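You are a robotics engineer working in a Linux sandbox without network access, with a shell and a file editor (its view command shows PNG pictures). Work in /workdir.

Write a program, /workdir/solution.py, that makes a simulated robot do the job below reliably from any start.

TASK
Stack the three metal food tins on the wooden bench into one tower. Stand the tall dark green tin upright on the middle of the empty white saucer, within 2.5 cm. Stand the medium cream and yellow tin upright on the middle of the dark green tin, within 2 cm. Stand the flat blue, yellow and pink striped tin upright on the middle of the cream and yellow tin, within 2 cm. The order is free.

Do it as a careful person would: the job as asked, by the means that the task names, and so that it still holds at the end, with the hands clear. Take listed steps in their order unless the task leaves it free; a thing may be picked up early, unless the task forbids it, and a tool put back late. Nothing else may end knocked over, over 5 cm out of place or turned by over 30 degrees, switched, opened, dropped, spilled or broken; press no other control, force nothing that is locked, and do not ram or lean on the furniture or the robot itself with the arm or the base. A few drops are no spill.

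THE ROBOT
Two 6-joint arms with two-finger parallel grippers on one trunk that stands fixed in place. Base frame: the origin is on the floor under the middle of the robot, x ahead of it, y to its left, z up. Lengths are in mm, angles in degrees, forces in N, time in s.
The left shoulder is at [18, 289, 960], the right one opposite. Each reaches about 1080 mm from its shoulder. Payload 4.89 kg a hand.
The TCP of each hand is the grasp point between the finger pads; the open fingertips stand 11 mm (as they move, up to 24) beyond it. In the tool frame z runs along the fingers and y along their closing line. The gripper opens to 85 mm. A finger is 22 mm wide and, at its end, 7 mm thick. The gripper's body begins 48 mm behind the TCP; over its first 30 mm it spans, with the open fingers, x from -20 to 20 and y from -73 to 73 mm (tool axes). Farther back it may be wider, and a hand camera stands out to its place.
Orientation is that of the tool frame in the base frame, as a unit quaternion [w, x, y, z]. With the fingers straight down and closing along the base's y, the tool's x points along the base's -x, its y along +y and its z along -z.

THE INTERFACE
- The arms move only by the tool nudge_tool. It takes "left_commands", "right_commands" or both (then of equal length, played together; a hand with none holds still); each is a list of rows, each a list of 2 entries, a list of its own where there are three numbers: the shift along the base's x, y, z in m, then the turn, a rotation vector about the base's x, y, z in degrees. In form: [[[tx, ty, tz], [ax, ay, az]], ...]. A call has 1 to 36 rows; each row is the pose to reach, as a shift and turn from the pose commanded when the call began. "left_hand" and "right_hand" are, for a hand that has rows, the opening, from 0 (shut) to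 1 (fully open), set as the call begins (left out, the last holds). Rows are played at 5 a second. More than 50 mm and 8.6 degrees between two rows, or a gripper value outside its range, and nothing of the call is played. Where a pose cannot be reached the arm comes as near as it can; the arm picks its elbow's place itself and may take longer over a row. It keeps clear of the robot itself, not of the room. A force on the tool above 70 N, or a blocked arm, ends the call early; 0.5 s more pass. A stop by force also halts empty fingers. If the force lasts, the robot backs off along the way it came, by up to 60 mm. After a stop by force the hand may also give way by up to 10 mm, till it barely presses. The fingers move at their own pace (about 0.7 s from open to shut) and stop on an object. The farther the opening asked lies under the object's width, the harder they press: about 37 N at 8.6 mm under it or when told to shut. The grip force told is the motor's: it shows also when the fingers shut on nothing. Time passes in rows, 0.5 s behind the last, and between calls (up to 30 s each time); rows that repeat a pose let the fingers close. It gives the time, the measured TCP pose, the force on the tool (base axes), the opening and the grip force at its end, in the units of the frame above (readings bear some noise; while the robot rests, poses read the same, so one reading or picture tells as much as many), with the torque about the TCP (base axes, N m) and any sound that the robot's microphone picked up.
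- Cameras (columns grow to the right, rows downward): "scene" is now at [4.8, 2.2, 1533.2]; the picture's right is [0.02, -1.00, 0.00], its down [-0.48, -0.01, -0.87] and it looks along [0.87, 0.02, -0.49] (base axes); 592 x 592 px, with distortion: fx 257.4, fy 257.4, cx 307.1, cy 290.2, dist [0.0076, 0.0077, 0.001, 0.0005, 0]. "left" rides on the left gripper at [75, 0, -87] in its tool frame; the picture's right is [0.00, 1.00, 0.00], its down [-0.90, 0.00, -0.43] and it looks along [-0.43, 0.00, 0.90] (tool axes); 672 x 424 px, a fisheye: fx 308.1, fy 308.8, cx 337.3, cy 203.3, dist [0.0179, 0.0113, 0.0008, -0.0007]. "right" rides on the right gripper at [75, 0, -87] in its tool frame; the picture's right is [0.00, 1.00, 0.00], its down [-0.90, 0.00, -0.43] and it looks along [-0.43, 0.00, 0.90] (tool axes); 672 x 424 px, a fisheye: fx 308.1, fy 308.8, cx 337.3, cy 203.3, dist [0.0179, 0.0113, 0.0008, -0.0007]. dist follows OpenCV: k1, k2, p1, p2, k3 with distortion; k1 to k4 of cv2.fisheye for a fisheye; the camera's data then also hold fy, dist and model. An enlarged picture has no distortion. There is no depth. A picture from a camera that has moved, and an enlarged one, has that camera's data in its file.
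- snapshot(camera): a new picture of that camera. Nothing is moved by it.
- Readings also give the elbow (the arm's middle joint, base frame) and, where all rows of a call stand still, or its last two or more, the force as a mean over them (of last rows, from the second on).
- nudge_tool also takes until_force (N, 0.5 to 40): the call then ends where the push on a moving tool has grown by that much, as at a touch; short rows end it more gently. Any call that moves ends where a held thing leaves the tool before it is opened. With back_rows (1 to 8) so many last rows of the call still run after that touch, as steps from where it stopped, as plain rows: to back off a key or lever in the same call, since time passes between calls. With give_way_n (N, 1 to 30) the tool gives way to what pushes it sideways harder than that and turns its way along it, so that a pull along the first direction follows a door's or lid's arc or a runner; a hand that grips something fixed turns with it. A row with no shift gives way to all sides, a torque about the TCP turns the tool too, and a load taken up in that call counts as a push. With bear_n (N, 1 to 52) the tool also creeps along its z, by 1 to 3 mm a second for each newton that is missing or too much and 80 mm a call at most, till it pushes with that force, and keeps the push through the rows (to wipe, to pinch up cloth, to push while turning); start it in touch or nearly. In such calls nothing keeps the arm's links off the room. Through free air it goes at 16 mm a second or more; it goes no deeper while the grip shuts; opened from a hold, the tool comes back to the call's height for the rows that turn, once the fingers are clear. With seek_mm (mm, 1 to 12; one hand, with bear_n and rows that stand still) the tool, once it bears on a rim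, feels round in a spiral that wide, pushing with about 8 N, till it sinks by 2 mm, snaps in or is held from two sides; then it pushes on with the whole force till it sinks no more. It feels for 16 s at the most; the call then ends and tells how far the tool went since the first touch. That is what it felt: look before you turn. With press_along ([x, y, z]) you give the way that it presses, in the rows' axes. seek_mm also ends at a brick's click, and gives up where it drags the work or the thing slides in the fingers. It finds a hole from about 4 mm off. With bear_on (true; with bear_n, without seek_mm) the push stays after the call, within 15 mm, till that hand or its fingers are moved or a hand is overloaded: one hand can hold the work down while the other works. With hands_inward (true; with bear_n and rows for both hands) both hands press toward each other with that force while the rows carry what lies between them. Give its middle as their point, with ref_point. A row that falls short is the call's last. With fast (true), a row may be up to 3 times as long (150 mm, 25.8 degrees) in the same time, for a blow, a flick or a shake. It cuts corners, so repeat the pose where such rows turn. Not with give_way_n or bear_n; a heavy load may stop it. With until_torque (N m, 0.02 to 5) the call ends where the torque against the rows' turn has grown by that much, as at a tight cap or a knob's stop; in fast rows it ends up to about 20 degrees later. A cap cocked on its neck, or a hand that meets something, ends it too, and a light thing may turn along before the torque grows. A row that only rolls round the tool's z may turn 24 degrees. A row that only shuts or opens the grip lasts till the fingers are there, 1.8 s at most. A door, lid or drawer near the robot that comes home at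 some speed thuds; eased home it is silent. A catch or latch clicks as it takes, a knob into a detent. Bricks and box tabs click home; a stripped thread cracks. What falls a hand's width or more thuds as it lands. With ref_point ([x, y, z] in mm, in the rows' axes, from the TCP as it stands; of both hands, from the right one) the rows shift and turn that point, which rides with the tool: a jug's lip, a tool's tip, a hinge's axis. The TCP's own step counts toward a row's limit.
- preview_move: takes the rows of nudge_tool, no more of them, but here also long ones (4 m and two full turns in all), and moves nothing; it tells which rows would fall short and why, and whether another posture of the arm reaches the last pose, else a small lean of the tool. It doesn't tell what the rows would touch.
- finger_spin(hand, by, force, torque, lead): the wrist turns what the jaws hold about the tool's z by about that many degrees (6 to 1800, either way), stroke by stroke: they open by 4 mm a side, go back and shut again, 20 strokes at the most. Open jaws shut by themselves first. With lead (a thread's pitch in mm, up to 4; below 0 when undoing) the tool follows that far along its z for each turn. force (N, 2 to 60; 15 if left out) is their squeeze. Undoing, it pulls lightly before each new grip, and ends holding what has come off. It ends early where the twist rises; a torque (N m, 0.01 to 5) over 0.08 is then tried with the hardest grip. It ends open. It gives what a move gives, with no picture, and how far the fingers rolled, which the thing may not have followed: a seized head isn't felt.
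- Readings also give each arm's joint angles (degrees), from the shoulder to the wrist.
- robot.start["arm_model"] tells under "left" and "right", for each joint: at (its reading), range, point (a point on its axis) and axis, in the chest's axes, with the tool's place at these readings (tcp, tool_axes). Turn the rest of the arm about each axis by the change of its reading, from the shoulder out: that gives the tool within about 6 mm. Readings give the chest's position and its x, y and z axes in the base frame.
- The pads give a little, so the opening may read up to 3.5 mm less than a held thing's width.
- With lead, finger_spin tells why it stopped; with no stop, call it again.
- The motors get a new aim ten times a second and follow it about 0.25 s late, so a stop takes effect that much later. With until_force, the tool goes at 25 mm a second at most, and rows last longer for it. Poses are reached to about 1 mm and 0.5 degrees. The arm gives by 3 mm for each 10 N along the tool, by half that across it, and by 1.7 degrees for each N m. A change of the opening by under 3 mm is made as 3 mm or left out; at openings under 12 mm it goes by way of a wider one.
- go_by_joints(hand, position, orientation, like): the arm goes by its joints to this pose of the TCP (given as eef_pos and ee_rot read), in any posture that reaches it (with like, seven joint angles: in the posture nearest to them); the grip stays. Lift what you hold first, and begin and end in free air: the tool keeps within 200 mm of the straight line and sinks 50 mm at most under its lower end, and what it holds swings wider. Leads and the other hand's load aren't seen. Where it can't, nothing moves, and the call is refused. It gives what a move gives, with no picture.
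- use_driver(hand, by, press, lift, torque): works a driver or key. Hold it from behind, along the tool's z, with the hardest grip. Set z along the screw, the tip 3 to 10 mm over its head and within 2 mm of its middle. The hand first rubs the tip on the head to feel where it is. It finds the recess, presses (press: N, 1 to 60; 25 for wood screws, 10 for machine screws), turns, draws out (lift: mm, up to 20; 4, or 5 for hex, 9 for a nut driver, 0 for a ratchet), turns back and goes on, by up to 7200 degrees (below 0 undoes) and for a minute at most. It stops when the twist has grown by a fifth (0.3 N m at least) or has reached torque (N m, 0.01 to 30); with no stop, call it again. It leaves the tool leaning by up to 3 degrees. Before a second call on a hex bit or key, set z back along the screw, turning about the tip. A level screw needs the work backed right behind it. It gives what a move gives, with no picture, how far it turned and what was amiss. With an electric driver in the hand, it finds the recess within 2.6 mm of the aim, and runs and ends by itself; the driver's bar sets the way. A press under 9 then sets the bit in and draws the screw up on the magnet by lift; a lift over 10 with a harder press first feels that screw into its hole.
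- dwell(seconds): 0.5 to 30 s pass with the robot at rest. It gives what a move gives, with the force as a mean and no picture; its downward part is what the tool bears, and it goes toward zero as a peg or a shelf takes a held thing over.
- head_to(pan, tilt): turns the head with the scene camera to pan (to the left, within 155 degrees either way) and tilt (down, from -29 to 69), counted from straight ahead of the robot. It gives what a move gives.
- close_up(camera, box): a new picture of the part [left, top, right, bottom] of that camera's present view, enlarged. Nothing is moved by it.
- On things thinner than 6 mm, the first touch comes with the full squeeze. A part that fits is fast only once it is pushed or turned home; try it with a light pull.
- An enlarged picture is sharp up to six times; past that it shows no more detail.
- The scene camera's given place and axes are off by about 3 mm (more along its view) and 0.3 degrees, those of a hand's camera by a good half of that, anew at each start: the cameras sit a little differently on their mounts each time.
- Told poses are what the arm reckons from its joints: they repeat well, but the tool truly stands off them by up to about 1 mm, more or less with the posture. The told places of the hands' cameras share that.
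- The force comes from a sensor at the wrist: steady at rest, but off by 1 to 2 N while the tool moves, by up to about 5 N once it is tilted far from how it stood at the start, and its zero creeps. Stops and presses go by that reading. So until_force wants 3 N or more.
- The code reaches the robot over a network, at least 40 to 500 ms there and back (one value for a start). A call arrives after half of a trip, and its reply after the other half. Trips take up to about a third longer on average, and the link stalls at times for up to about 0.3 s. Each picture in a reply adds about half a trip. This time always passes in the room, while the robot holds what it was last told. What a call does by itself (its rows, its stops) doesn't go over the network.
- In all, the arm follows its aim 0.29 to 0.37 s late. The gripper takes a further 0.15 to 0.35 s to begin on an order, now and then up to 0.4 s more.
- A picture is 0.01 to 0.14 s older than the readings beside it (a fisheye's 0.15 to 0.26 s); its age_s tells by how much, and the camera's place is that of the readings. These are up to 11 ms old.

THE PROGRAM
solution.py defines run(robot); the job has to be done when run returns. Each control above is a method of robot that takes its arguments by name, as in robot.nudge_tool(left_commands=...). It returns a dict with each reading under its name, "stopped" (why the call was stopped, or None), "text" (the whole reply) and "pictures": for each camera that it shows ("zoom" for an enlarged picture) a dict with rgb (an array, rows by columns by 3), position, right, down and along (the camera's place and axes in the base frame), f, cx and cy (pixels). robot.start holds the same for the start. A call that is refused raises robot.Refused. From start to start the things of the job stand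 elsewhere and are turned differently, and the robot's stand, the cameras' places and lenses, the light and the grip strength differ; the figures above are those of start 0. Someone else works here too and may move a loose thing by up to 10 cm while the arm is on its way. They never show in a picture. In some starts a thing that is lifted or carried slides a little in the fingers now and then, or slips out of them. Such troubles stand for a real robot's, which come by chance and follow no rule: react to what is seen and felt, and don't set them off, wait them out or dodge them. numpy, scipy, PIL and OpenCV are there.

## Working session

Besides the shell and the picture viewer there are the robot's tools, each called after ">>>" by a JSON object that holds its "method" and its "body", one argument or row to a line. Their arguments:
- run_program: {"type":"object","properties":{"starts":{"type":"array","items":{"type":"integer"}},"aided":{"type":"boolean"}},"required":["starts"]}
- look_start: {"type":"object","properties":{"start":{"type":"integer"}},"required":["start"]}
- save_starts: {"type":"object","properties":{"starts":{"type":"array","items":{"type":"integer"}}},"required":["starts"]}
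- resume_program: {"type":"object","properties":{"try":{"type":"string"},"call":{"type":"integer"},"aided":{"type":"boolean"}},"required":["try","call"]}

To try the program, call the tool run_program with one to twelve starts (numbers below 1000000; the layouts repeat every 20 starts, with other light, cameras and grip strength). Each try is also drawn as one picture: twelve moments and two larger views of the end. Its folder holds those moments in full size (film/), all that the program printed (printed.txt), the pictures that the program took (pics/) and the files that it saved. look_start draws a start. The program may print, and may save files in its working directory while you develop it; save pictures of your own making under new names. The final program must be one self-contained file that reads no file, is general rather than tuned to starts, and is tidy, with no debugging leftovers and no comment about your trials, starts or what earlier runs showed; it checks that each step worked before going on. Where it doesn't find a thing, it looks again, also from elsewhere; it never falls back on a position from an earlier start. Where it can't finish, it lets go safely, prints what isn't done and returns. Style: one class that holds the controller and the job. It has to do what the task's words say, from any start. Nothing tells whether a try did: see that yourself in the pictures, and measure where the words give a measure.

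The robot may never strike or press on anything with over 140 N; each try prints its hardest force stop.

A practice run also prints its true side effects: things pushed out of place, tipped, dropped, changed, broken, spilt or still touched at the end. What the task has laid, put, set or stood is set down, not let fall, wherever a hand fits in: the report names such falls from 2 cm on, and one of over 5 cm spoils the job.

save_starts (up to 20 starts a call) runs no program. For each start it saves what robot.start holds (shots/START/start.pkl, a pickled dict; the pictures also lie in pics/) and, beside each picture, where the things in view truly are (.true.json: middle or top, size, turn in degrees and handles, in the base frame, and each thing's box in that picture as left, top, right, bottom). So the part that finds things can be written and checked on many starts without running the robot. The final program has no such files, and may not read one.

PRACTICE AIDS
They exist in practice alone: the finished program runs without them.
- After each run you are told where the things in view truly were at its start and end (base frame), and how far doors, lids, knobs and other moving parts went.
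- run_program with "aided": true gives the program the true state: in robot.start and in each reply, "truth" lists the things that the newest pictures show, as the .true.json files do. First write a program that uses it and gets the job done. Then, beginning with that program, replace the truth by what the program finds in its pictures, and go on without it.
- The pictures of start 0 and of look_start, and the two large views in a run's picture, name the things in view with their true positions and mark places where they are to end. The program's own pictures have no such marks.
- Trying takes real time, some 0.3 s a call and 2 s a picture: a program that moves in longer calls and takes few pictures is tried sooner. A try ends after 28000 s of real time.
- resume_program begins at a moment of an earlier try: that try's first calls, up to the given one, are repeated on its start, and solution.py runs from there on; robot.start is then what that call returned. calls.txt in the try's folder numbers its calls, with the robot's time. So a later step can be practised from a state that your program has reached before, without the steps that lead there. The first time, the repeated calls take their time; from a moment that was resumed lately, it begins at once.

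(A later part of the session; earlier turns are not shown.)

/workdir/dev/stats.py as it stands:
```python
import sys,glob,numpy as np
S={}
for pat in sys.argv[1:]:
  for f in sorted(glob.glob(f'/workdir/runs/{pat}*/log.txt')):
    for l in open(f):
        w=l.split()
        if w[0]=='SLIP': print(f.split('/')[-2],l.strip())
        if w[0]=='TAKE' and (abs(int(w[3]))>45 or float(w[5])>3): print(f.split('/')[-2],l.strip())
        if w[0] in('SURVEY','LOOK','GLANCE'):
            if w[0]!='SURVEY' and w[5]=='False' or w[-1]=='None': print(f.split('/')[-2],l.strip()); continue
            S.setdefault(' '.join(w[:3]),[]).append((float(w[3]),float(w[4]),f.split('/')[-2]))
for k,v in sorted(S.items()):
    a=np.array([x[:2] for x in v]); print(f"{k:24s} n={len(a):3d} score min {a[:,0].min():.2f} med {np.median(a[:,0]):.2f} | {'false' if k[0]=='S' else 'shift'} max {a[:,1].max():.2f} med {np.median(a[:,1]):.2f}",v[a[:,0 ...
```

>>> {"method": "run_program", "body": {
  "starts": [135,136,137,138,139,140,141,142,143,144,145,146]
}}

```text
start 135: the program ran to its end; ended at 132 s after 71 calls; force stops 0; side effects: none; picture: runs/011_start135/film.png
truly, at the start (base frame, mm): tin of red peppers middle [617.0, -353.0, 920.0], turned 162.0 degrees; saucer middle [670.0, 76.0, 888.0], turned -9.0 degrees; tin of sweetcorn middle [652.0, -58.0, 910.0], turned -3.0 degrees; tin of tuna middle [669.0, 242.0, 898.0], turned -121.0 degrees; lid of the almonds jar middle [800.0, 196.0, 994.0], turned -90.0 degrees; bunch of grapes middle [790.0, -317.0, 907.0], turned 180.0 degrees; bunch of grapes middle [790.0, -392.0, 907.0], turned 180.0 degrees; grape dish middle [790.0, -354.0, 891.0], turned 180.0 degrees; small glass middle [760.0, -524.0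, 925.0], turned 180.0 degrees
truly, at the end (base frame, mm): tin of red peppers middle [667.0, 76.0, 925.0], turned 162.0 degrees; saucer middle [667.0, 77.0, 888.0], turned -10.0 degrees; tin of sweetcorn middle [668.0, 79.0, 995.0], turned -3.0 degrees; tin of tuna middle [669.0, 78.0, 1043.0], turned -120.0 degrees; bottle of cultured milk cap middle [770.0, 520.0, 1073.0], turned -90.0 degrees
truly, parts that move: grape press ram slides from 0 (shut) to 62 (open) mm: -0 at the start, -0 to -0 on the way, -0 at the end; bread grater crank turns from 0 (shut) to 360 (open) degrees: 0 at the start, 0 to 0 on the way, 0 at the end; almond mill crank turns from 0 (shut) to 360 (open) degrees: 0 at the start, 0 to 0 on the way, 0 at the end; yoghurt maker start button slides from 0 (shut) to 3 (open) mm: -0 at the start, -0 to -0 on the way, -0 at the end
The green tin stands on the saucer, 5 mm off its middle.
The cream tin stands on the green tin, 2 mm off its middle.
The striped tin stands on the cream tin, 1 mm off its middle.

start 136: the program ran to its end; ended at 192 s after 102 calls; force stops 0; side effects: none; picture: runs/011_start136/film.png
truly, at the start (base frame, mm): tin of red peppers middle [614.0, -250.0, 920.0], turned 180.0 degrees; saucer middle [624.0, 59.0, 888.0], turned -87.0 degrees; tin of sweetcorn middle [623.0, -111.0, 910.0], turned -64.0 degrees; tin of tuna middle [621.0, 342.0, 898.0], turned 33.0 degrees; lid of the almonds jar middle [754.0, 150.0, 994.0], turned -90.0 degrees; jar of almonds middle [754.0, 150.0, 939.0], turned -90.0 degrees; almond dish middle [754.0, 290.0, 903.0], turned 180.0 degrees; crumb dish middle [754.0, -10.0, 903.0], turned 180.0 degrees; dry crust middle [725.0, -160.0, 898.0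], turned -180.0 degrees; bunch of grapes middle [744.0, -363.0, 907.0], turned 180.0 degrees; dry crust middle [764.0, -184.0, 897.0], turned -179.0 degrees; bottle of cultured milk cap middle [770.0, 520.0, 1073.0], turned -90.0 degrees; crust dish middle [754.0, -160.0, 889.0], turned 180.0 degrees; dry crust middle [770.0, -134.0, 898.0], turned -180.0 degrees; grape dish middle [744.0, -400.0, 891.0], turned 180.0 degrees
truly, at the end (base frame, mm): tin of red peppers middle [628.0, 56.0, 925.0], turned 180.0 degrees; saucer middle [628.0, 56.0, 888.0], turned -100.0 degrees; tin of sweetcorn middle [629.0, 52.0, 995.0], turned -63.0 degrees; tin of tuna middle [628.0, 54.0, 1043.0], turned -9.0 degrees; bottle of cultured milk cap middle [770.0, 520.0, 1073.0], turned -90.0 degrees; small glass middle [714.0, -570.0, 925.0], turned 180.0 degrees
truly, parts that move: bread grater crank turns from 0 (shut) to 360 (open) degrees: 0 at the start, 0 to 0 on the way, 0 at the end; almond mill crank turns from 0 (shut) to 360 (open) degrees: 0 at the start, 0 to 0 on the way, 0 at the end; yoghurt maker start button slides from 0 (shut) to 3 (open) mm: -0 at the start, -0 to -0 on the way, -0 at the end
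Trying again: the striped tin slipped out of the fingers.
Trying again: the striped tin slipped out of the fingers.
The green tin stands on the saucer, 4 mm off its middle.
The cream tin stands on the green tin, 5 mm off its middle.
The striped tin stands on the cream tin, 2 mm off its middle.

start 137: the program ran to its end; ended at 162 s after 81 calls; force stops 0; side effects: none; picture: runs/011_start137/film.png
truly, at the start (base frame, mm): tin of red peppers middle [666.0, -402.0, 920.0], turned -74.0 degrees; saucer middle [684.0, 47.0, 888.0], turned -70.0 degrees; tin of sweetcorn middle [675.0, -171.0, 910.0], turned -11.0 degrees; tin of tuna middle [680.0, 223.0, 898.0], turned -167.0 degrees; bunch of grapes middle [840.0, -400.0, 907.0], turned 180.0 degrees; dry crust middle [821.0, -197.0, 898.0], turned -180.0 degrees; grape dish middle [840.0, -437.0, 891.0], turned 180.0 degrees; bunch of grapes middle [840.0, -475.0, 907.0], turned 180.0 degrees; dry crust middle [860.0, -221.0, 897.0], turned -179.0 degrees; crust dish middle [850.0, -197.0, 889.0], turned 180.0 degrees; dry crust middle [866.0, -171.0, 898.0], turned -180.0 degrees; lid of the almonds jar middle [850.0, 113.0, 994.0], turned -90.0 degrees; small glass middle [810.0, -607.0, 925.0], turned 180.0 degrees; jar of almonds middle [850.0, 113.0, 939.0], turned -90.0 degrees
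truly, at the end (base frame, mm): tin of red peppers middle [684.0, 47.0, 925.0], turned -74.0 degrees; saucer middle [684.0, 47.0, 888.0], turned -67.0 degrees; tin of sweetcorn middle [684.0, 48.0, 995.0], turned -11.0 degrees; tin of tuna middle [685.0, 48.0, 1043.0], turned -167.0 degrees
truly, parts that move: grape press ram slides from 0 (shut) to 62 (open) mm: -0 at the start, -0 to -0 on the way, -0 at the end; bread grater crank turns from 0 (shut) to 360 (open) degrees: 0 at the start, 0 to 0 on the way, 0 at the end; almond mill crank turns from 0 (shut) to 360 (open) degrees: 0 at the start, 0 to 0 on the way, 0 at the end; yoghurt maker start button slides from 0 (shut) to 3 (open) mm: -0 at the start, -0 to -0 on the way, -0 at the end
Trying again: the green tin is no longer where it was.
The green tin stands on the saucer, 3 mm off its middle.
The cream tin stands on the green tin, 2 mm off its middle.
The striped tin stands on the cream tin, 4 mm off its middle.

start 138: the program ran to its end; ended at 758 s after 401 calls; force stops 0; side effects: none; picture: runs/011_start138/film.png
truly, at the start (base frame, mm): tin of red peppers middle [632.0, -274.0, 920.0], turned -161.0 degrees; saucer middle [666.0, 151.0, 888.0], turned -16.0 degrees; tin of sweetcorn middle [628.0, -54.0, 910.0], turned 34.0 degrees; tin of tuna middle [620.0, 290.0, 898.0], turned -19.0 degrees; bunch of grapes middle [790.0, -266.0, 907.0], turned 180.0 degrees; bunch of grapes middle [790.0, -341.0, 907.0], turned 180.0 degrees; grape dish middle [790.0, -303.0, 891.0], turned 180.0 degrees; small glass middle [760.0, -473.0, 925.0], turned 180.0 degrees; dry crust middle [771.0, -63.0, 898.0], turned -180.0 degrees; dry crust middle [810.0, -87.0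, 897.0], turned -179.0 degrees; crust dish middle [800.0, -63.0, 889.0], turned 180.0 degrees; lid of the almonds jar middle [800.0, 247.0, 994.0], turned -90.0 degrees; dry crust middle [816.0, -37.0, 898.0], turned -180.0 degrees; grape press ram middle [1020.0, -400.0, 1133.0], slid to -0.0 (shut 0.0, open 62.0); jar of almonds middle [800.0, 247.0, 939.0], turned -90.0 degrees; crumb dish middle [800.0, 87.0, 903.0], turned 180.0 degrees
truly, at the end (base frame, mm): tin of red peppers middle [666.0, 151.0, 925.0], turned -131.0 degrees; saucer middle [666.0, 151.0, 888.0], turned -16.0 degrees; tin of sweetcorn middle [666.0, 150.0, 995.0], turned 35.0 degrees; tin of tuna middle [620.0, 290.0, 898.0], turned -19.0 degrees; bottle of cultured milk cap middle [770.0, 570.0, 1073.0], turned -90.0 degrees
truly, parts that move: grape press ram slides from 0 (shut) to 62 (open) mm: -0 at the start, -0 to -0 on the way, -0 at the end; bread grater crank turns from 0 (shut) to 360 (open) degrees: 0 at the start, 0 to 0 on the way, 0 at the end; almond mill crank turns from 0 (shut) to 360 (open) degrees: 0 at the start, 0 to 0 on the way, 0 at the end
Not done: the green tin on the middle of the saucer.
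Not done: the cream tin on the middle of the green tin.
Not done: the striped tin on the middle of the cream tin.

start 139: the program ran to its end; ended at 152 s after 87 calls; force stops 0; side effects: none; picture: runs/011_start139/film.png
truly, at the start (base frame, mm): tin of red peppers middle [664.0, -168.0, 920.0], turned -170.0 degrees; saucer middle [639.0, 101.0, 888.0], turned 117.0 degrees; tin of sweetcorn middle [614.0, -45.0, 910.0], turned -136.0 degrees; tin of tuna middle [640.0, 341.0, 898.0], turned 97.0 degrees; lid of the almonds jar middle [800.0, 186.0, 994.0], turned -90.0 degrees; jar of almonds middle [800.0, 186.0, 939.0], turned -90.0 degrees; almond dish middle [800.0, 326.0, 903.0], turned 180.0 degrees; bottle of cultured milk cap middle [770.0, 520.0, 1073.0], turned -90.0 degrees; crumb dish middle [800.0, 26.0, 903.0], turned 180.0 degrees; dry crust middle [771.0, -124.0, 898.0], turned -180.0 degrees; bunch of grapes middle [790.0, -327.0, 907.0], turned 180.0 degrees; dry crust middle [810.0, -148.0, 897.0], turned -179.0 degrees; bottle of cultured milk middle [770.0, 520.0, 979.0], turned -90.0 degrees; grape dish middle [790.0, -364.0, 891.0], turned 180.0 degrees; bunch of grapes middle [790.0, -402.0, 907.0], turned 180.0 degrees; crust dish middle [800.0, -124.0, 889.0], turned 180.0 degrees
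truly, at the end (base frame, mm): tin of red peppers middle [639.0, 100.0, 925.0], turned -171.0 degrees; saucer middle [639.0, 100.0, 888.0], turned 107.0 degrees; tin of sweetcorn middle [637.0, 100.0, 995.0], turned -135.0 degrees; tin of tuna middle [639.0, 99.0, 1043.0], turned 97.0 degrees; bottle of cultured milk cap middle [770.0, 520.0, 1073.0], turned -90.0 degrees
truly, parts that move: bread grater crank turns from 0 (shut) to 360 (open) degrees: 0 at the start, 0 to 0 on the way, 0 at the end; almond mill crank turns from 0 (shut) to 360 (open) degrees: 0 at the start, 0 to 0 on the way, 0 at the end; yoghurt maker start button slides from 0 (shut) to 3 (open) mm: -0 at the start, -0 to -0 on the way, -0 at the end
Trying again: the cream tin slipped out of the fingers.
The green tin stands on the saucer, 5 mm off its middle.
The cream tin stands on the green tin, 3 mm off its middle.
The striped tin stands on the cream tin, 4 mm off its middle.

start 140: the program ran to its end; ended at 151 s after 86 calls; force stops 0; side effects: none; picture: runs/011_start140/film.png
truly, at the start (base frame, mm): tin of red peppers middle [675.0, -260.0, 920.0], turned -161.0 degrees; saucer middle [739.0, 19.0, 888.0], turned 106.0 degrees; tin of sweetcorn middle [722.0, -115.0, 910.0], turned -104.0 degrees; tin of tuna middle [735.0, 285.0, 898.0], turned -63.0 degrees; lid of the almonds jar middle [880.0, 150.0, 994.0], turned -90.0 degrees; bunch of grapes middle [870.0, -363.0, 907.0], turned 180.0 degrees; jar of almonds middle [880.0, 150.0, 939.0], turned -90.0 degrees; dry crust middle [851.0, -160.0, 898.0], turned -180.0 degrees; bunch of grapes middle [870.0, -438.0, 907.0], turned 180.0 degrees; grape dish middle [870.0, -400.0, 891.0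], turned 180.0 degrees; dry crust middle [890.0, -184.0, 897.0], turned -179.0 degrees; bottle of cultured milk cap middle [820.0, 520.0, 1073.0], turned -90.0 degrees; almond dish middle [880.0, 290.0, 903.0], turned 180.0 degrees; crust dish middle [880.0, -160.0, 889.0], turned 180.0 degrees
truly, at the end (base frame, mm): tin of red peppers middle [737.0, 19.0, 925.0], turned -161.0 degrees; saucer middle [737.0, 19.0, 888.0], turned 98.0 degrees; tin of sweetcorn middle [737.0, 20.0, 995.0], turned -100.0 degrees; tin of tuna middle [738.0, 21.0, 1043.0], turned -62.0 degrees
truly, parts that move: bread grater crank turns from 0 (shut) to 360 (open) degrees: 0 at the start, 0 to 0 on the way, 0 at the end; grape press ram slides from 0 (shut) to 62 (open) mm: -0 at the start, -0 to -0 on the way, -0 at the end; almond mill crank turns from 0 (shut) to 360 (open) degrees: 0 at the start, 0 to 0 on the way, 0 at the end; yoghurt maker start button slides from 0 (shut) to 3 (open) mm: -0 at the start, -0 to -0 on the way, -0 at the end
Trying again: the cream tin slipped out of the fingers.
The green tin stands on the saucer, 4 mm off its middle.
The cream tin stands on the green tin, 1 mm off its middle.
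The striped tin stands on the cream tin, 3 mm off its middle.

start 141: the program ran to its end; ended at 173 s after 87 calls; force stops 0; side effects: none; picture: runs/011_start141/film.png
truly, at the start (base frame, mm): tin of red peppers middle [620.0, -249.0, 920.0], turned 83.0 degrees; saucer middle [630.0, 20.0, 888.0], turned 180.0 degrees; tin of sweetcorn middle [626.0, -148.0, 910.0], turned -157.0 degrees; tin of tuna middle [667.0, 370.0, 898.0], turned -108.0 degrees; lid of the almonds jar middle [760.0, 100.0, 994.0], turned -90.0 degrees; jar of almonds middle [760.0, 100.0, 939.0], turned -90.0 degrees; dry crust middle [731.0, -210.0, 898.0], turned -180.0 degrees; almond dish middle [760.0, 240.0, 903.0], turned 180.0 degrees; dry crust middle [770.0, -234.0, 897.0], turned -179.0 degrees; crust dish middle [760.0, -210.0, 889.0], turned 180.0 degrees; dry crust middle [776.0, -184.0, 898.0], turned -180.0 degrees; bottle of cultured milk cap middle [770.0, 470.0, 1073.0], turned -90.0 degrees; crumb dish middle [760.0, -60.0, 903.0], turned 180.0 degrees; bunch of grapes middle [750.0, -413.0, 907.0], turned 180.0 degrees; bottle of cultured milk middle [770.0, 470.0, 979.0], turned -90.0 degrees; grape dish middle [750.0, -450.0, 891.0], turned 180.0 degrees
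truly, at the end (base frame, mm): tin of red peppers middle [629.0, 19.0, 925.0], turned 134.0 degrees; saucer middle [629.0, 19.0, 888.0], turned 179.0 degrees; tin of sweetcorn middle [629.0, 16.0, 995.0], turned -156.0 degrees; tin of tuna middle [629.0, 18.0, 1043.0], turned -63.0 degrees; bottle of cultured milk cap middle [770.0, 470.0, 1073.0], turned -90.0 degrees
truly, parts that move: bread grater crank turns from 0 (shut) to 360 (open) degrees: 0 at the start, 0 to 0 on the way, 0 at the end; almond mill crank turns from 0 (shut) to 360 (open) degrees: 0 at the start, 0 to 0 on the way, 0 at the end; yoghurt maker start button slides from 0 (shut) to 3 (open) mm: -0 at the start, -0 to -0 on the way, -0 at the end
Trying again: the green tin slipped out of the fingers.
The green tin stands on the saucer, 3 mm off its middle.
The cream tin stands on the green tin, 3 mm off its middle.
The striped tin stands on the cream tin, 2 mm off its middle.

start 142: the program ran to its end; ended at 203 s after 102 calls; force stops 0; side effects: none; picture: runs/011_start142/film.png
truly, at the start (base frame, mm): tin of red peppers middle [623.0, -297.0, 920.0], turned -158.0 degrees; saucer middle [634.0, -27.0, 888.0], turned 90.0 degrees; tin of sweetcorn middle [613.0, -153.0, 910.0], turned 47.0 degrees; tin of tuna middle [609.0, 249.0, 898.0], turned 3.0 degrees; lid of the almonds jar middle [800.0, 65.0, 994.0], turned -90.0 degrees; jar of almonds middle [800.0, 65.0, 939.0], turned -90.0 degrees; almond dish middle [800.0, 205.0, 903.0], turned 180.0 degrees; bottle of cultured milk cap middle [770.0, 470.0, 1073.0], turned -90.0 degrees; crumb dish middle [800.0, -95.0, 903.0], turned 180.0 degrees; dry crust middle [771.0, -245.0, 898.0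], turned -180.0 degrees; bottle of cultured milk middle [770.0, 470.0, 979.0], turned -90.0 degrees
truly, at the end (base frame, mm): tin of red peppers middle [634.0, -28.0, 925.0], turned -143.0 degrees; saucer middle [634.0, -28.0, 888.0], turned 81.0 degrees; tin of sweetcorn middle [635.0, -30.0, 995.0], turned 17.0 degrees; tin of tuna middle [635.0, -32.0, 1043.0], turned 8.0 degrees; bottle of cultured milk cap middle [770.0, 470.0, 1073.0], turned -90.0 degrees
truly, parts that move: bread grater crank turns from 0 (shut) to 360 (open) degrees: 0 at the start, 0 to 0 on the way, 0 at the end; almond mill crank turns from 0 (shut) to 360 (open) degrees: 0 at the start, 0 to 0 on the way, 0 at the end; yoghurt maker start button slides from 0 (shut) to 3 (open) mm: -0 at the start, -0 to -0 on the way, -0 at the end
Trying again: the green tin slipped out of the fingers.
Trying again: the striped tin slipped out of the fingers.
The green tin stands on the saucer, 2 mm off its middle.
The cream tin stands on the green tin, 3 mm off its middle.
The striped tin stands on the cream tin, 4 mm off its middle.

start 143: the program ran to its end; ended at 213 s after 111 calls; force stops 0; side effects: none; picture: runs/011_start143/film.png
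truly, at the start (base frame, mm): tin of red peppers middle [632.0, -261.0, 920.0], turned -48.0 degrees; saucer middle [670.0, 160.0, 888.0], turned 180.0 degrees; tin of sweetcorn middle [654.0, 41.0, 910.0], turned 52.0 degrees; tin of tuna middle [631.0, 377.0, 898.0], turned -92.0 degrees; lid of the almonds jar middle [800.0, 240.0, 994.0], turned -90.0 degrees; jar of almonds middle [800.0, 240.0, 939.0], turned -90.0 degrees; bunch of grapes middle [790.0, -273.0, 907.0], turned 180.0 degrees; dry crust middle [771.0, -70.0, 898.0], turned -180.0 degrees; crumb dish middle [800.0, 80.0, 903.0], turned 180.0 degrees; grape dish middle [790.0, -310.0, 891.0], turned 180.0 degrees; bunch of grapes middle [790.0, -348.0, 907.0], turned 180.0 degrees; bottle of cultured milk cap middle [770.0, 520.0, 1073.0], turned -90.0 degrees; dry crust middle [810.0, -94.0, 897.0], turned -179.0 degrees; almond dish middle [800.0, 380.0, 903.0], turned 180.0 degrees; crust dish middle [800.0, -70.0, 889.0], turned 180.0 degrees; dry crust middle [816.0, -44.0, 898.0], turned -180.0 degrees
truly, at the end (base frame, mm): tin of red peppers middle [671.0, 158.0, 925.0], turned -14.0 degrees; saucer middle [671.0, 158.0, 888.0], turned 174.0 degrees; tin of sweetcorn middle [670.0, 158.0, 995.0], turned 7.0 degrees; tin of tuna middle [670.0, 157.0, 1043.0], turned -99.0 degrees; bottle of cultured milk cap middle [770.0, 520.0, 1073.0], turned -90.0 degrees
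truly, parts that move: bread grater crank turns from 0 (shut) to 360 (open) degrees: 0 at the start, 0 to 0 on the way, 0 at the end; grape press ram slides from 0 (shut) to 62 (open) mm: -0 at the start, -0 to -0 on the way, -0 at the end; almond mill crank turns from 0 (shut) to 360 (open) degrees: 0 at the start, 0 to 0 on the way, 0 at the end; yoghurt maker start button slides from 0 (shut) to 3 (open) mm: -0 at the start, -0 to -0 on the way, -0 at the end
Trying again: the green tin is no longer where it was.
Trying again: the green tin slipped out of the fingers.
Trying again: the striped tin slipped out of the fingers.
The green tin stands on the saucer, 5 mm off its middle.
The cream tin stands on the green tin, 4 mm off its middle.
The striped tin stands on the cream tin, 2 mm off its middle.

start 144: the program ran to its end; ended at 152 s after 80 calls; force stops 0; side effects: none; picture: runs/011_start144/film.png
truly, at the start (base frame, mm): tin of red peppers middle [670.0, -346.0, 920.0], turned -61.0 degrees; saucer middle [665.0, 36.0, 888.0], turned 26.0 degrees; tin of sweetcorn middle [621.0, -103.0, 910.0], turned -175.0 degrees; tin of tuna middle [656.0, 183.0, 898.0], turned -131.0 degrees; lid of the almonds jar middle [834.0, 100.0, 994.0], turned -90.0 degrees
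truly, at the end (base frame, mm): tin of red peppers middle [665.0, 35.0, 925.0], turned -57.0 degrees; saucer middle [665.0, 35.0, 888.0], turned 22.0 degrees; tin of sweetcorn middle [664.0, 32.0, 995.0], turned -174.0 degrees; tin of tuna middle [665.0, 31.0, 1043.0], turned -131.0 degrees; bottle of cultured milk cap middle [770.0, 470.0, 1073.0], turned -90.0 degrees
truly, parts that move: bread grater crank turns from 0 (shut) to 360 (open) degrees: 0 at the start, 0 to 0 on the way, 0 at the end; grape press ram slides from 0 (shut) to 62 (open) mm: -0 at the start, -0 to -0 on the way, -0 at the end; almond mill crank turns from 0 (shut) to 360 (open) degrees: 0 at the start, 0 to 0 on the way, 0 at the end; yoghurt maker start button slides from 0 (shut) to 3 (open) mm: -0 at the start, -0 to -0 on the way, -0 at the end
Trying again: the green tin is no longer where it was.
The green tin stands on the saucer, 3 mm off its middle.
The cream tin stands on the green tin, 3 mm off its middle.
The striped tin stands on the cream tin, 2 mm off its middle.

start 145: the program ran to its end; ended at 160 s after 80 calls; force stops 0; side effects: none; picture: runs/011_start145/film.png
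truly, at the start (base frame, mm): tin of red peppers middle [660.0, -136.0, 920.0], turned 180.0 degrees; saucer middle [670.0, 184.0, 888.0], turned -180.0 degrees; tin of sweetcorn middle [614.0, -18.0, 910.0], turned -68.0 degrees; tin of tuna middle [618.0, 568.0, 898.0], turned 0.0 degrees; bottle of cultured milk cap middle [770.0, 520.0, 1073.0], turned -90.0 degrees; lid of the almonds jar middle [800.0, 264.0, 994.0], turned -90.0 degrees; bottle of cultured milk middle [770.0, 520.0, 979.0], turned -90.0 degrees; jar of almonds middle [800.0, 264.0, 939.0], turned -90.0 degrees; almond dish middle [800.0, 404.0, 903.0], turned -180.0 degrees; crumb dish middle [800.0, 104.0, 903.0], turned -180.0 degrees; dry crust middle [771.0, -46.0, 898.0], turned -180.0 degrees
truly, at the end (base frame, mm): tin of red peppers middle [670.0, 185.0, 925.0], turned -146.0 degrees; saucer middle [670.0, 185.0, 888.0], turned -174.0 degrees; tin of sweetcorn middle [669.0, 187.0, 995.0], turned -63.0 degrees; tin of tuna middle [668.0, 185.0, 1043.0], turned 0.0 degrees; bottle of cultured milk cap middle [770.0, 520.0, 1073.0], turned -90.0 degrees
truly, parts that move: bread grater crank turns from 0 (shut) to 360 (open) degrees: 0 at the start, 0 to 0 on the way, 0 at the end; almond mill crank turns from 0 (shut) to 360 (open) degrees: 0 at the start, 0 to 0 on the way, 0 at the end; yoghurt maker start button slides from 0 (shut) to 3 (open) mm: -0 at the start, -0 to -0 on the way, -0 at the end
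Trying again: the green tin is no longer where it was.
The green tin stands on the saucer, 1 mm off its middle.
The cream tin stands on the green tin, 2 mm off its middle.
The striped tin stands on the cream tin, 2 mm off its middle.

start 146: the program ran to its end; ended at 169 s after 86 calls; force stops 0; side effects: none; picture: runs/011_start146/film.png
truly, at the start (base frame, mm): tin of red peppers middle [632.0, -263.0, 920.0], turned 76.0 degrees; saucer middle [641.0, 55.0, 888.0], turned 64.0 degrees; tin of sweetcorn middle [616.0, -122.0, 910.0], turned -177.0 degrees; tin of tuna middle [637.0, 255.0, 898.0], turned -30.0 degrees; lid of the almonds jar middle [800.0, 119.0, 994.0], turned -90.0 degrees; jar of almonds middle [800.0, 119.0, 939.0], turned -90.0 degrees; bunch of grapes middle [790.0, -394.0, 907.0], turned 180.0 degrees; dry crust middle [771.0, -191.0, 898.0], turned -180.0 degrees; crumb dish middle [800.0, -41.0, 903.0], turned 180.0 degrees; almond dish middle [800.0, 259.0, 903.0], turned 180.0 degrees; dry crust middle [810.0, -215.0, 897.0], turned -179.0 degrees; grape dish middle [790.0, -431.0, 891.0], turned 180.0 degrees; bunch of grapes middle [790.0, -469.0, 907.0], turned 180.0 degrees; crust dish middle [800.0, -191.0, 889.0], turned 180.0 degrees; dry crust middle [816.0, -165.0, 898.0], turned -180.0 degrees; small glass middle [760.0, -601.0, 925.0], turned 180.0 degrees
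truly, at the end (base frame, mm): tin of red peppers middle [641.0, 55.0, 927.0], turned 76.0 degrees; saucer middle [639.0, 55.0, 888.0], turned 70.0 degrees; tin of sweetcorn middle [643.0, 59.0, 997.0], turned -159.0 degrees; tin of tuna middle [648.0, 55.0, 1045.0], turned -79.0 degrees; bottle of cultured milk cap middle [770.0, 520.0, 1073.0], turned -90.0 degrees
truly, parts that move: bread grater crank turns from 0 (shut) to 360 (open) degrees: 0 at the start, 0 to 0 on the way, 0 at the end; yoghurt maker start button slides from 0 (shut) to 3 (open) mm: -0 at the start, -0 to -0 on the way, -0 at the end; almond mill crank turns from 0 (shut) to 360 (open) degrees: 0 at the start, 0 to 0 on the way, 0 at the end
Trying again: the cream tin slipped out of the fingers.
The green tin stands on the saucer, 7 mm off its middle.
The cream tin stands on the green tin, 5 mm off its middle.
The striped tin stands on the cream tin, 6 mm off its middle.
```

```bash
cd /workdir; python3 dev/stats.py 011
```

```text
011_start136 SLIP flat [1.0, -0.0, 183.0]
011_start136 SLIP flat [-0.0, 0.0, 143.0]
011_start136 TAKE left flat 45 0 3.2
011_start137 LOOK green tol12 0.24 27.0 False
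011_start139 SLIP cream [0.0, -0.0, 88.0]
011_start140 SLIP cream [-1.0, -0.0, 99.0]
011_start141 SLIP green [0.0, 0.0, 118.0]
011_start141 TAKE left flat -45 0 3.9
011_start142 SLIP green [-0.0, -0.0, 117.0]
011_start142 SLIP flat [-0.0, -0.0, 133.0]
011_start143 LOOK green tol12 0.25 27.8 False
011_start143 SLIP green [-0.0, -0.0, 117.0]
011_start143 SLIP flat [32.0, -94.0, 184.0]
011_start144 LOOK green tol12 0.16 30.4 False
011_start145 LOOK green tol12 0.25 35.5 False
011_start146 SLIP cream [-0.0, 0.0, 123.0]
GLANCE cream x           n= 11 score min 0.69 med 0.74 | shift max 3.00 med 0.50 011_start136
GLANCE green x           n= 21 score min 0.65 med 0.67 | shift max 3.50 med 0.50 011_start136
GLANCE saucer x          n= 12 score min 0.87 med 0.90 | shift max 1.00 med 0.50 011_start142
LOOK cream beside        n= 11 score min 0.63 med 0.74 | shift max 8.50 med 5.20 011_start139
LOOK cream grip          n= 33 score min 0.59 med 0.76 | shift max 6.00 med 0.70 011_start139
LOOK cream tol12         n= 66 score min 0.65 med 0.80 | shift max 1.50 med 0.50 011_start139
LOOK cream tol30         n= 33 score min 0.67 med 0.76 | shift max 9.70 med 1.10 011_start142
LOOK flat grip           n= 15 score min 0.54 med 0.73 | shift max 2.80 med 1.50 011_start141
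LOOK flat tol12          n= 30 score min 0.61 med 0.79 | shift max 1.60 med 0.60 011_start141
LOOK flat tol30          n= 15 score min 0.68 med 0.72 | shift max 11.10 med 3.40 011_start142
LOOK green beside        n= 21 score min 0.43 med 0.62 | shift max 12.70 med 2.80 011_start142
LOOK green grip          n= 15 score min 0.59 med 0.68 | shift max 6.40 med 1.40 011_start144
LOOK green tol12         n= 30 score min 0.64 med 0.76 | shift max 1.10 med 0.50 011_start142
LOOK green tol30         n= 19 score min 0.62 med 0.71 | shift max 10.60 med 3.50 011_start142
LOOK saucer beside       n= 12 score min 0.53 med 0.81 | shift max 11.20 med 3.60 011_start135
SURVEY cream covered     n= 11 score min 0.61 med 0.71 | false max 0.46 med 0.42 011_start139
SURVEY cream open        n= 68 score min 0.65 med 0.74 | false max 0.59 med 0.52 011_start146
SURVEY flat open         n= 79 score min 0.59 med 0.66 | false max 0.48 med 0.38 011_start146
SURVEY green covered     n= 36 score min 0.54 med 0.56 | false max 0.49 med 0.34 011_start136
SURVEY green open        n= 43 score min 0.61 med 0.66 | false max 0.41 med 0.34 011_start137
SURVEY saucer open       n= 79 score min 0.66 med 0.80 | false max 0.67 med 0.51 011_start138
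```

```bash
cd /workdir; grep -E "SURVEY|TAKE|SET" runs/011_start138/log.txt | sed -n 1,24p; echo; grep -A5 "SET green" runs/011_start146/log.txt | cut -c1-200; echo; for s in 135 136 137 139 140 141 142 143 144 145; do grep -A2 "SET green" runs/011_start$s/log.txt | tail -2| cut -c1-100; done; ls runs/011_start138/pics | grep zoom.png | sed -n 1,14p | xargs
```

```text
SURVEY saucer open 0.88 0.25 [667.0, 151.5, 880.0]
SURVEY green open 0.73 0.33 [633.5, -272.0, 880.0]
SURVEY cream open 0.76 0.52 [629.0, -53.0, 880.0]
SURVEY flat open 0.66 0.36 [622.5, 290.5, 880.0]
TAKE right green 0 15 0.0
SET green [665.0, 150.5, 885.0]
SURVEY saucer open 0.80 0.23 [662.5, 150.0, 880.0]
SURVEY green open 0.63 0.23 [666.5, 151.5, 885.0]
SURVEY cream open 0.78 0.51 [629.0, -53.0, 880.0]
SURVEY flat open 0.66 0.36 [622.0, 290.5, 880.0]
TAKE left cream 0 0 0.0
SET cream [665.5, 149.5, 965.0]
SURVEY saucer open 0.66 0.22 [664.0, 149.0, 880.0]
SURVEY green covered 0.55 0.48 [652.5, 126.5, 885.0]
SURVEY cream open 0.72 0.55 [666.0, 149.5, 965.0]
SURVEY flat open 0.66 0.36 [622.0, 290.0, 880.0]
TAKE left cream 0 0 0.0
SET cream [672.0, -25.0, 880.0]
SURVEY saucer open 0.80 0.22 [662.5, 150.0, 880.0]
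SURVEY green open 0.63 0.23 [666.5, 151.5, 885.0]
SURVEY cream open 0.79 0.51 [673.5, -24.5, 880.0]
SURVEY flat open 0.66 0.36 [622.0, 290.0, 880.0]
TAKE left cream 0 0 0.0
SET cream [665.5, 150.0, 965.0]

SET green [640.0, 57.0, 885.0]
  43.1 play right n=32 [640.9, 57.0, 947.0] err 13.0 w 73.6 f [0.2, -0.1, -1.6] ['until_force'] green stopped in row 31 (right hand): the force on the tool changed by as much as 
  48.8 play right n=24 [641.8, 54.6, 945.1] err 3.2 w 73.6 f [0.8, 0.6, 2.7] ['bear_n', 'give_way_n', 'press_along'] green  
  51.8 play right n=4 [641.7, 54.4, 945.1] err 0.2 w 85.3 f [0.0, 0.3, -0.2] ['right_hand']   
  53.7 play right n=5 [642.0, 54.5, 1010.8] err 2.2 w 85.3 f [0.3, 0.4, -1.3] []   
  58.2 play right n=18 [379.7, -519.8, 1199.5] err 0.6 w 85.3 f [0.4, 0.4, 0.0] []   

  41.0 play right n=32 [669.3, 78.2, 947.1] err 13.1 w 74.0 f [0.2, -0.4, -2.7] ['until_force'] gree
  46.6 play right n=24 [668.6, 76.5, 943.1] err 4.4 w 74.0 f [-0.2, 0.6, 2.5] ['bear_n', 'give_way_n
  40.0 play right n=32 [623.1, 55.3, 948.0] err 14.0 w 73.9 f [-0.1, 1.3, -0.3] ['until_force'] gree
  45.9 play right n=24 [624.2, 56.5, 943.9] err 4.4 w 73.9 f [1.3, -0.5, 2.2] ['bear_n', 'give_way_n
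  60.9 play right n=32 [681.6, 47.6, 946.0] err 12.0 w 73.9 f [-0.3, -0.5, -2.2] ['until_force'] gre
  66.7 play right n=24 [680.8, 47.4, 942.6] err 3.5 w 73.9 f [-1.0, -0.7, 4.2] ['bear_n', 'give_way_
  38.0 play right n=32 [635.5, 100.5, 946.1] err 12.1 w 73.1 f [0.0, 0.2, -2.5] ['until_force'] gree
  43.5 play right n=24 [635.9, 101.0, 941.5] err 4.6 w 73.1 f [-0.2, 0.1, 5.1] ['bear_n', 'give_way_
  37.6 play right n=32 [738.8, 19.5, 946.1] err 12.1 w 73.9 f [-0.2, -0.9, -1.4] ['until_force'] gre
  43.1 play right n=24 [736.9, 19.2, 943.0] err 3.6 w 73.9 f [0.1, 1.2, 2.5] ['bear_n', 'give_way_n'
  72.5 play right n=32 [629.9, 17.7, 949.0] err 15.0 w 73.3 f [-0.2, 0.5, -2.1] ['until_force'] gree
  78.2 play right n=24 [629.2, 18.9, 944.9] err 4.3 w 73.3 f [-0.5, -1.0, 4.8] ['bear_n', 'give_way_
  71.3 play right n=32 [633.2, -27.2, 946.4] err 12.4 w 74.0 f [1.0, 0.7, -2.0] ['until_force'] gree
  77.1 play right n=24 [635.2, -28.0, 943.8] err 3.4 w 74.0 f [-1.2, -1.4, -0.2] ['bear_n', 'give_wa
  85.5 play right n=32 [671.1, 157.1, 949.5] err 15.5 w 73.2 f [0.3, 1.3, -1.7] ['until_force'] gree
  91.1 play right n=24 [671.0, 158.6, 945.1] err 4.6 w 73.2 f [-0.4, -0.4, 2.8] ['bear_n', 'give_way
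  57.3 play right n=32 [664.7, 35.5, 946.8] err 12.8 w 74.1 f [-0.2, 0.2, -1.2] ['until_force'] gree
  63.0 play right n=24 [664.8, 36.3, 943.1] err 3.8 w 74.1 f [0.4, -0.3, 3.4] ['bear_n', 'give_way_n
  62.2 play right n=32 [668.6, 184.9, 950.3] err 16.3 w 74.1 f [-0.4, -1.5, -1.0] ['until_force'] gr
  67.9 play right n=24 [668.6, 184.4, 946.3] err 4.0 w 74.1 f [0.9, 0.7, 2.4] ['bear_n', 'give_way_n
006_zoom.png 007_zoom.png 008_zoom.png 026_zoom.png 035_zoom.png 036_zoom.png 037_zoom.png 055_zoom.png 062_zoom.png 063_zoom.png 064_zoom.png 085_zoom.png 086_zoom.png 087_zoom.png
```

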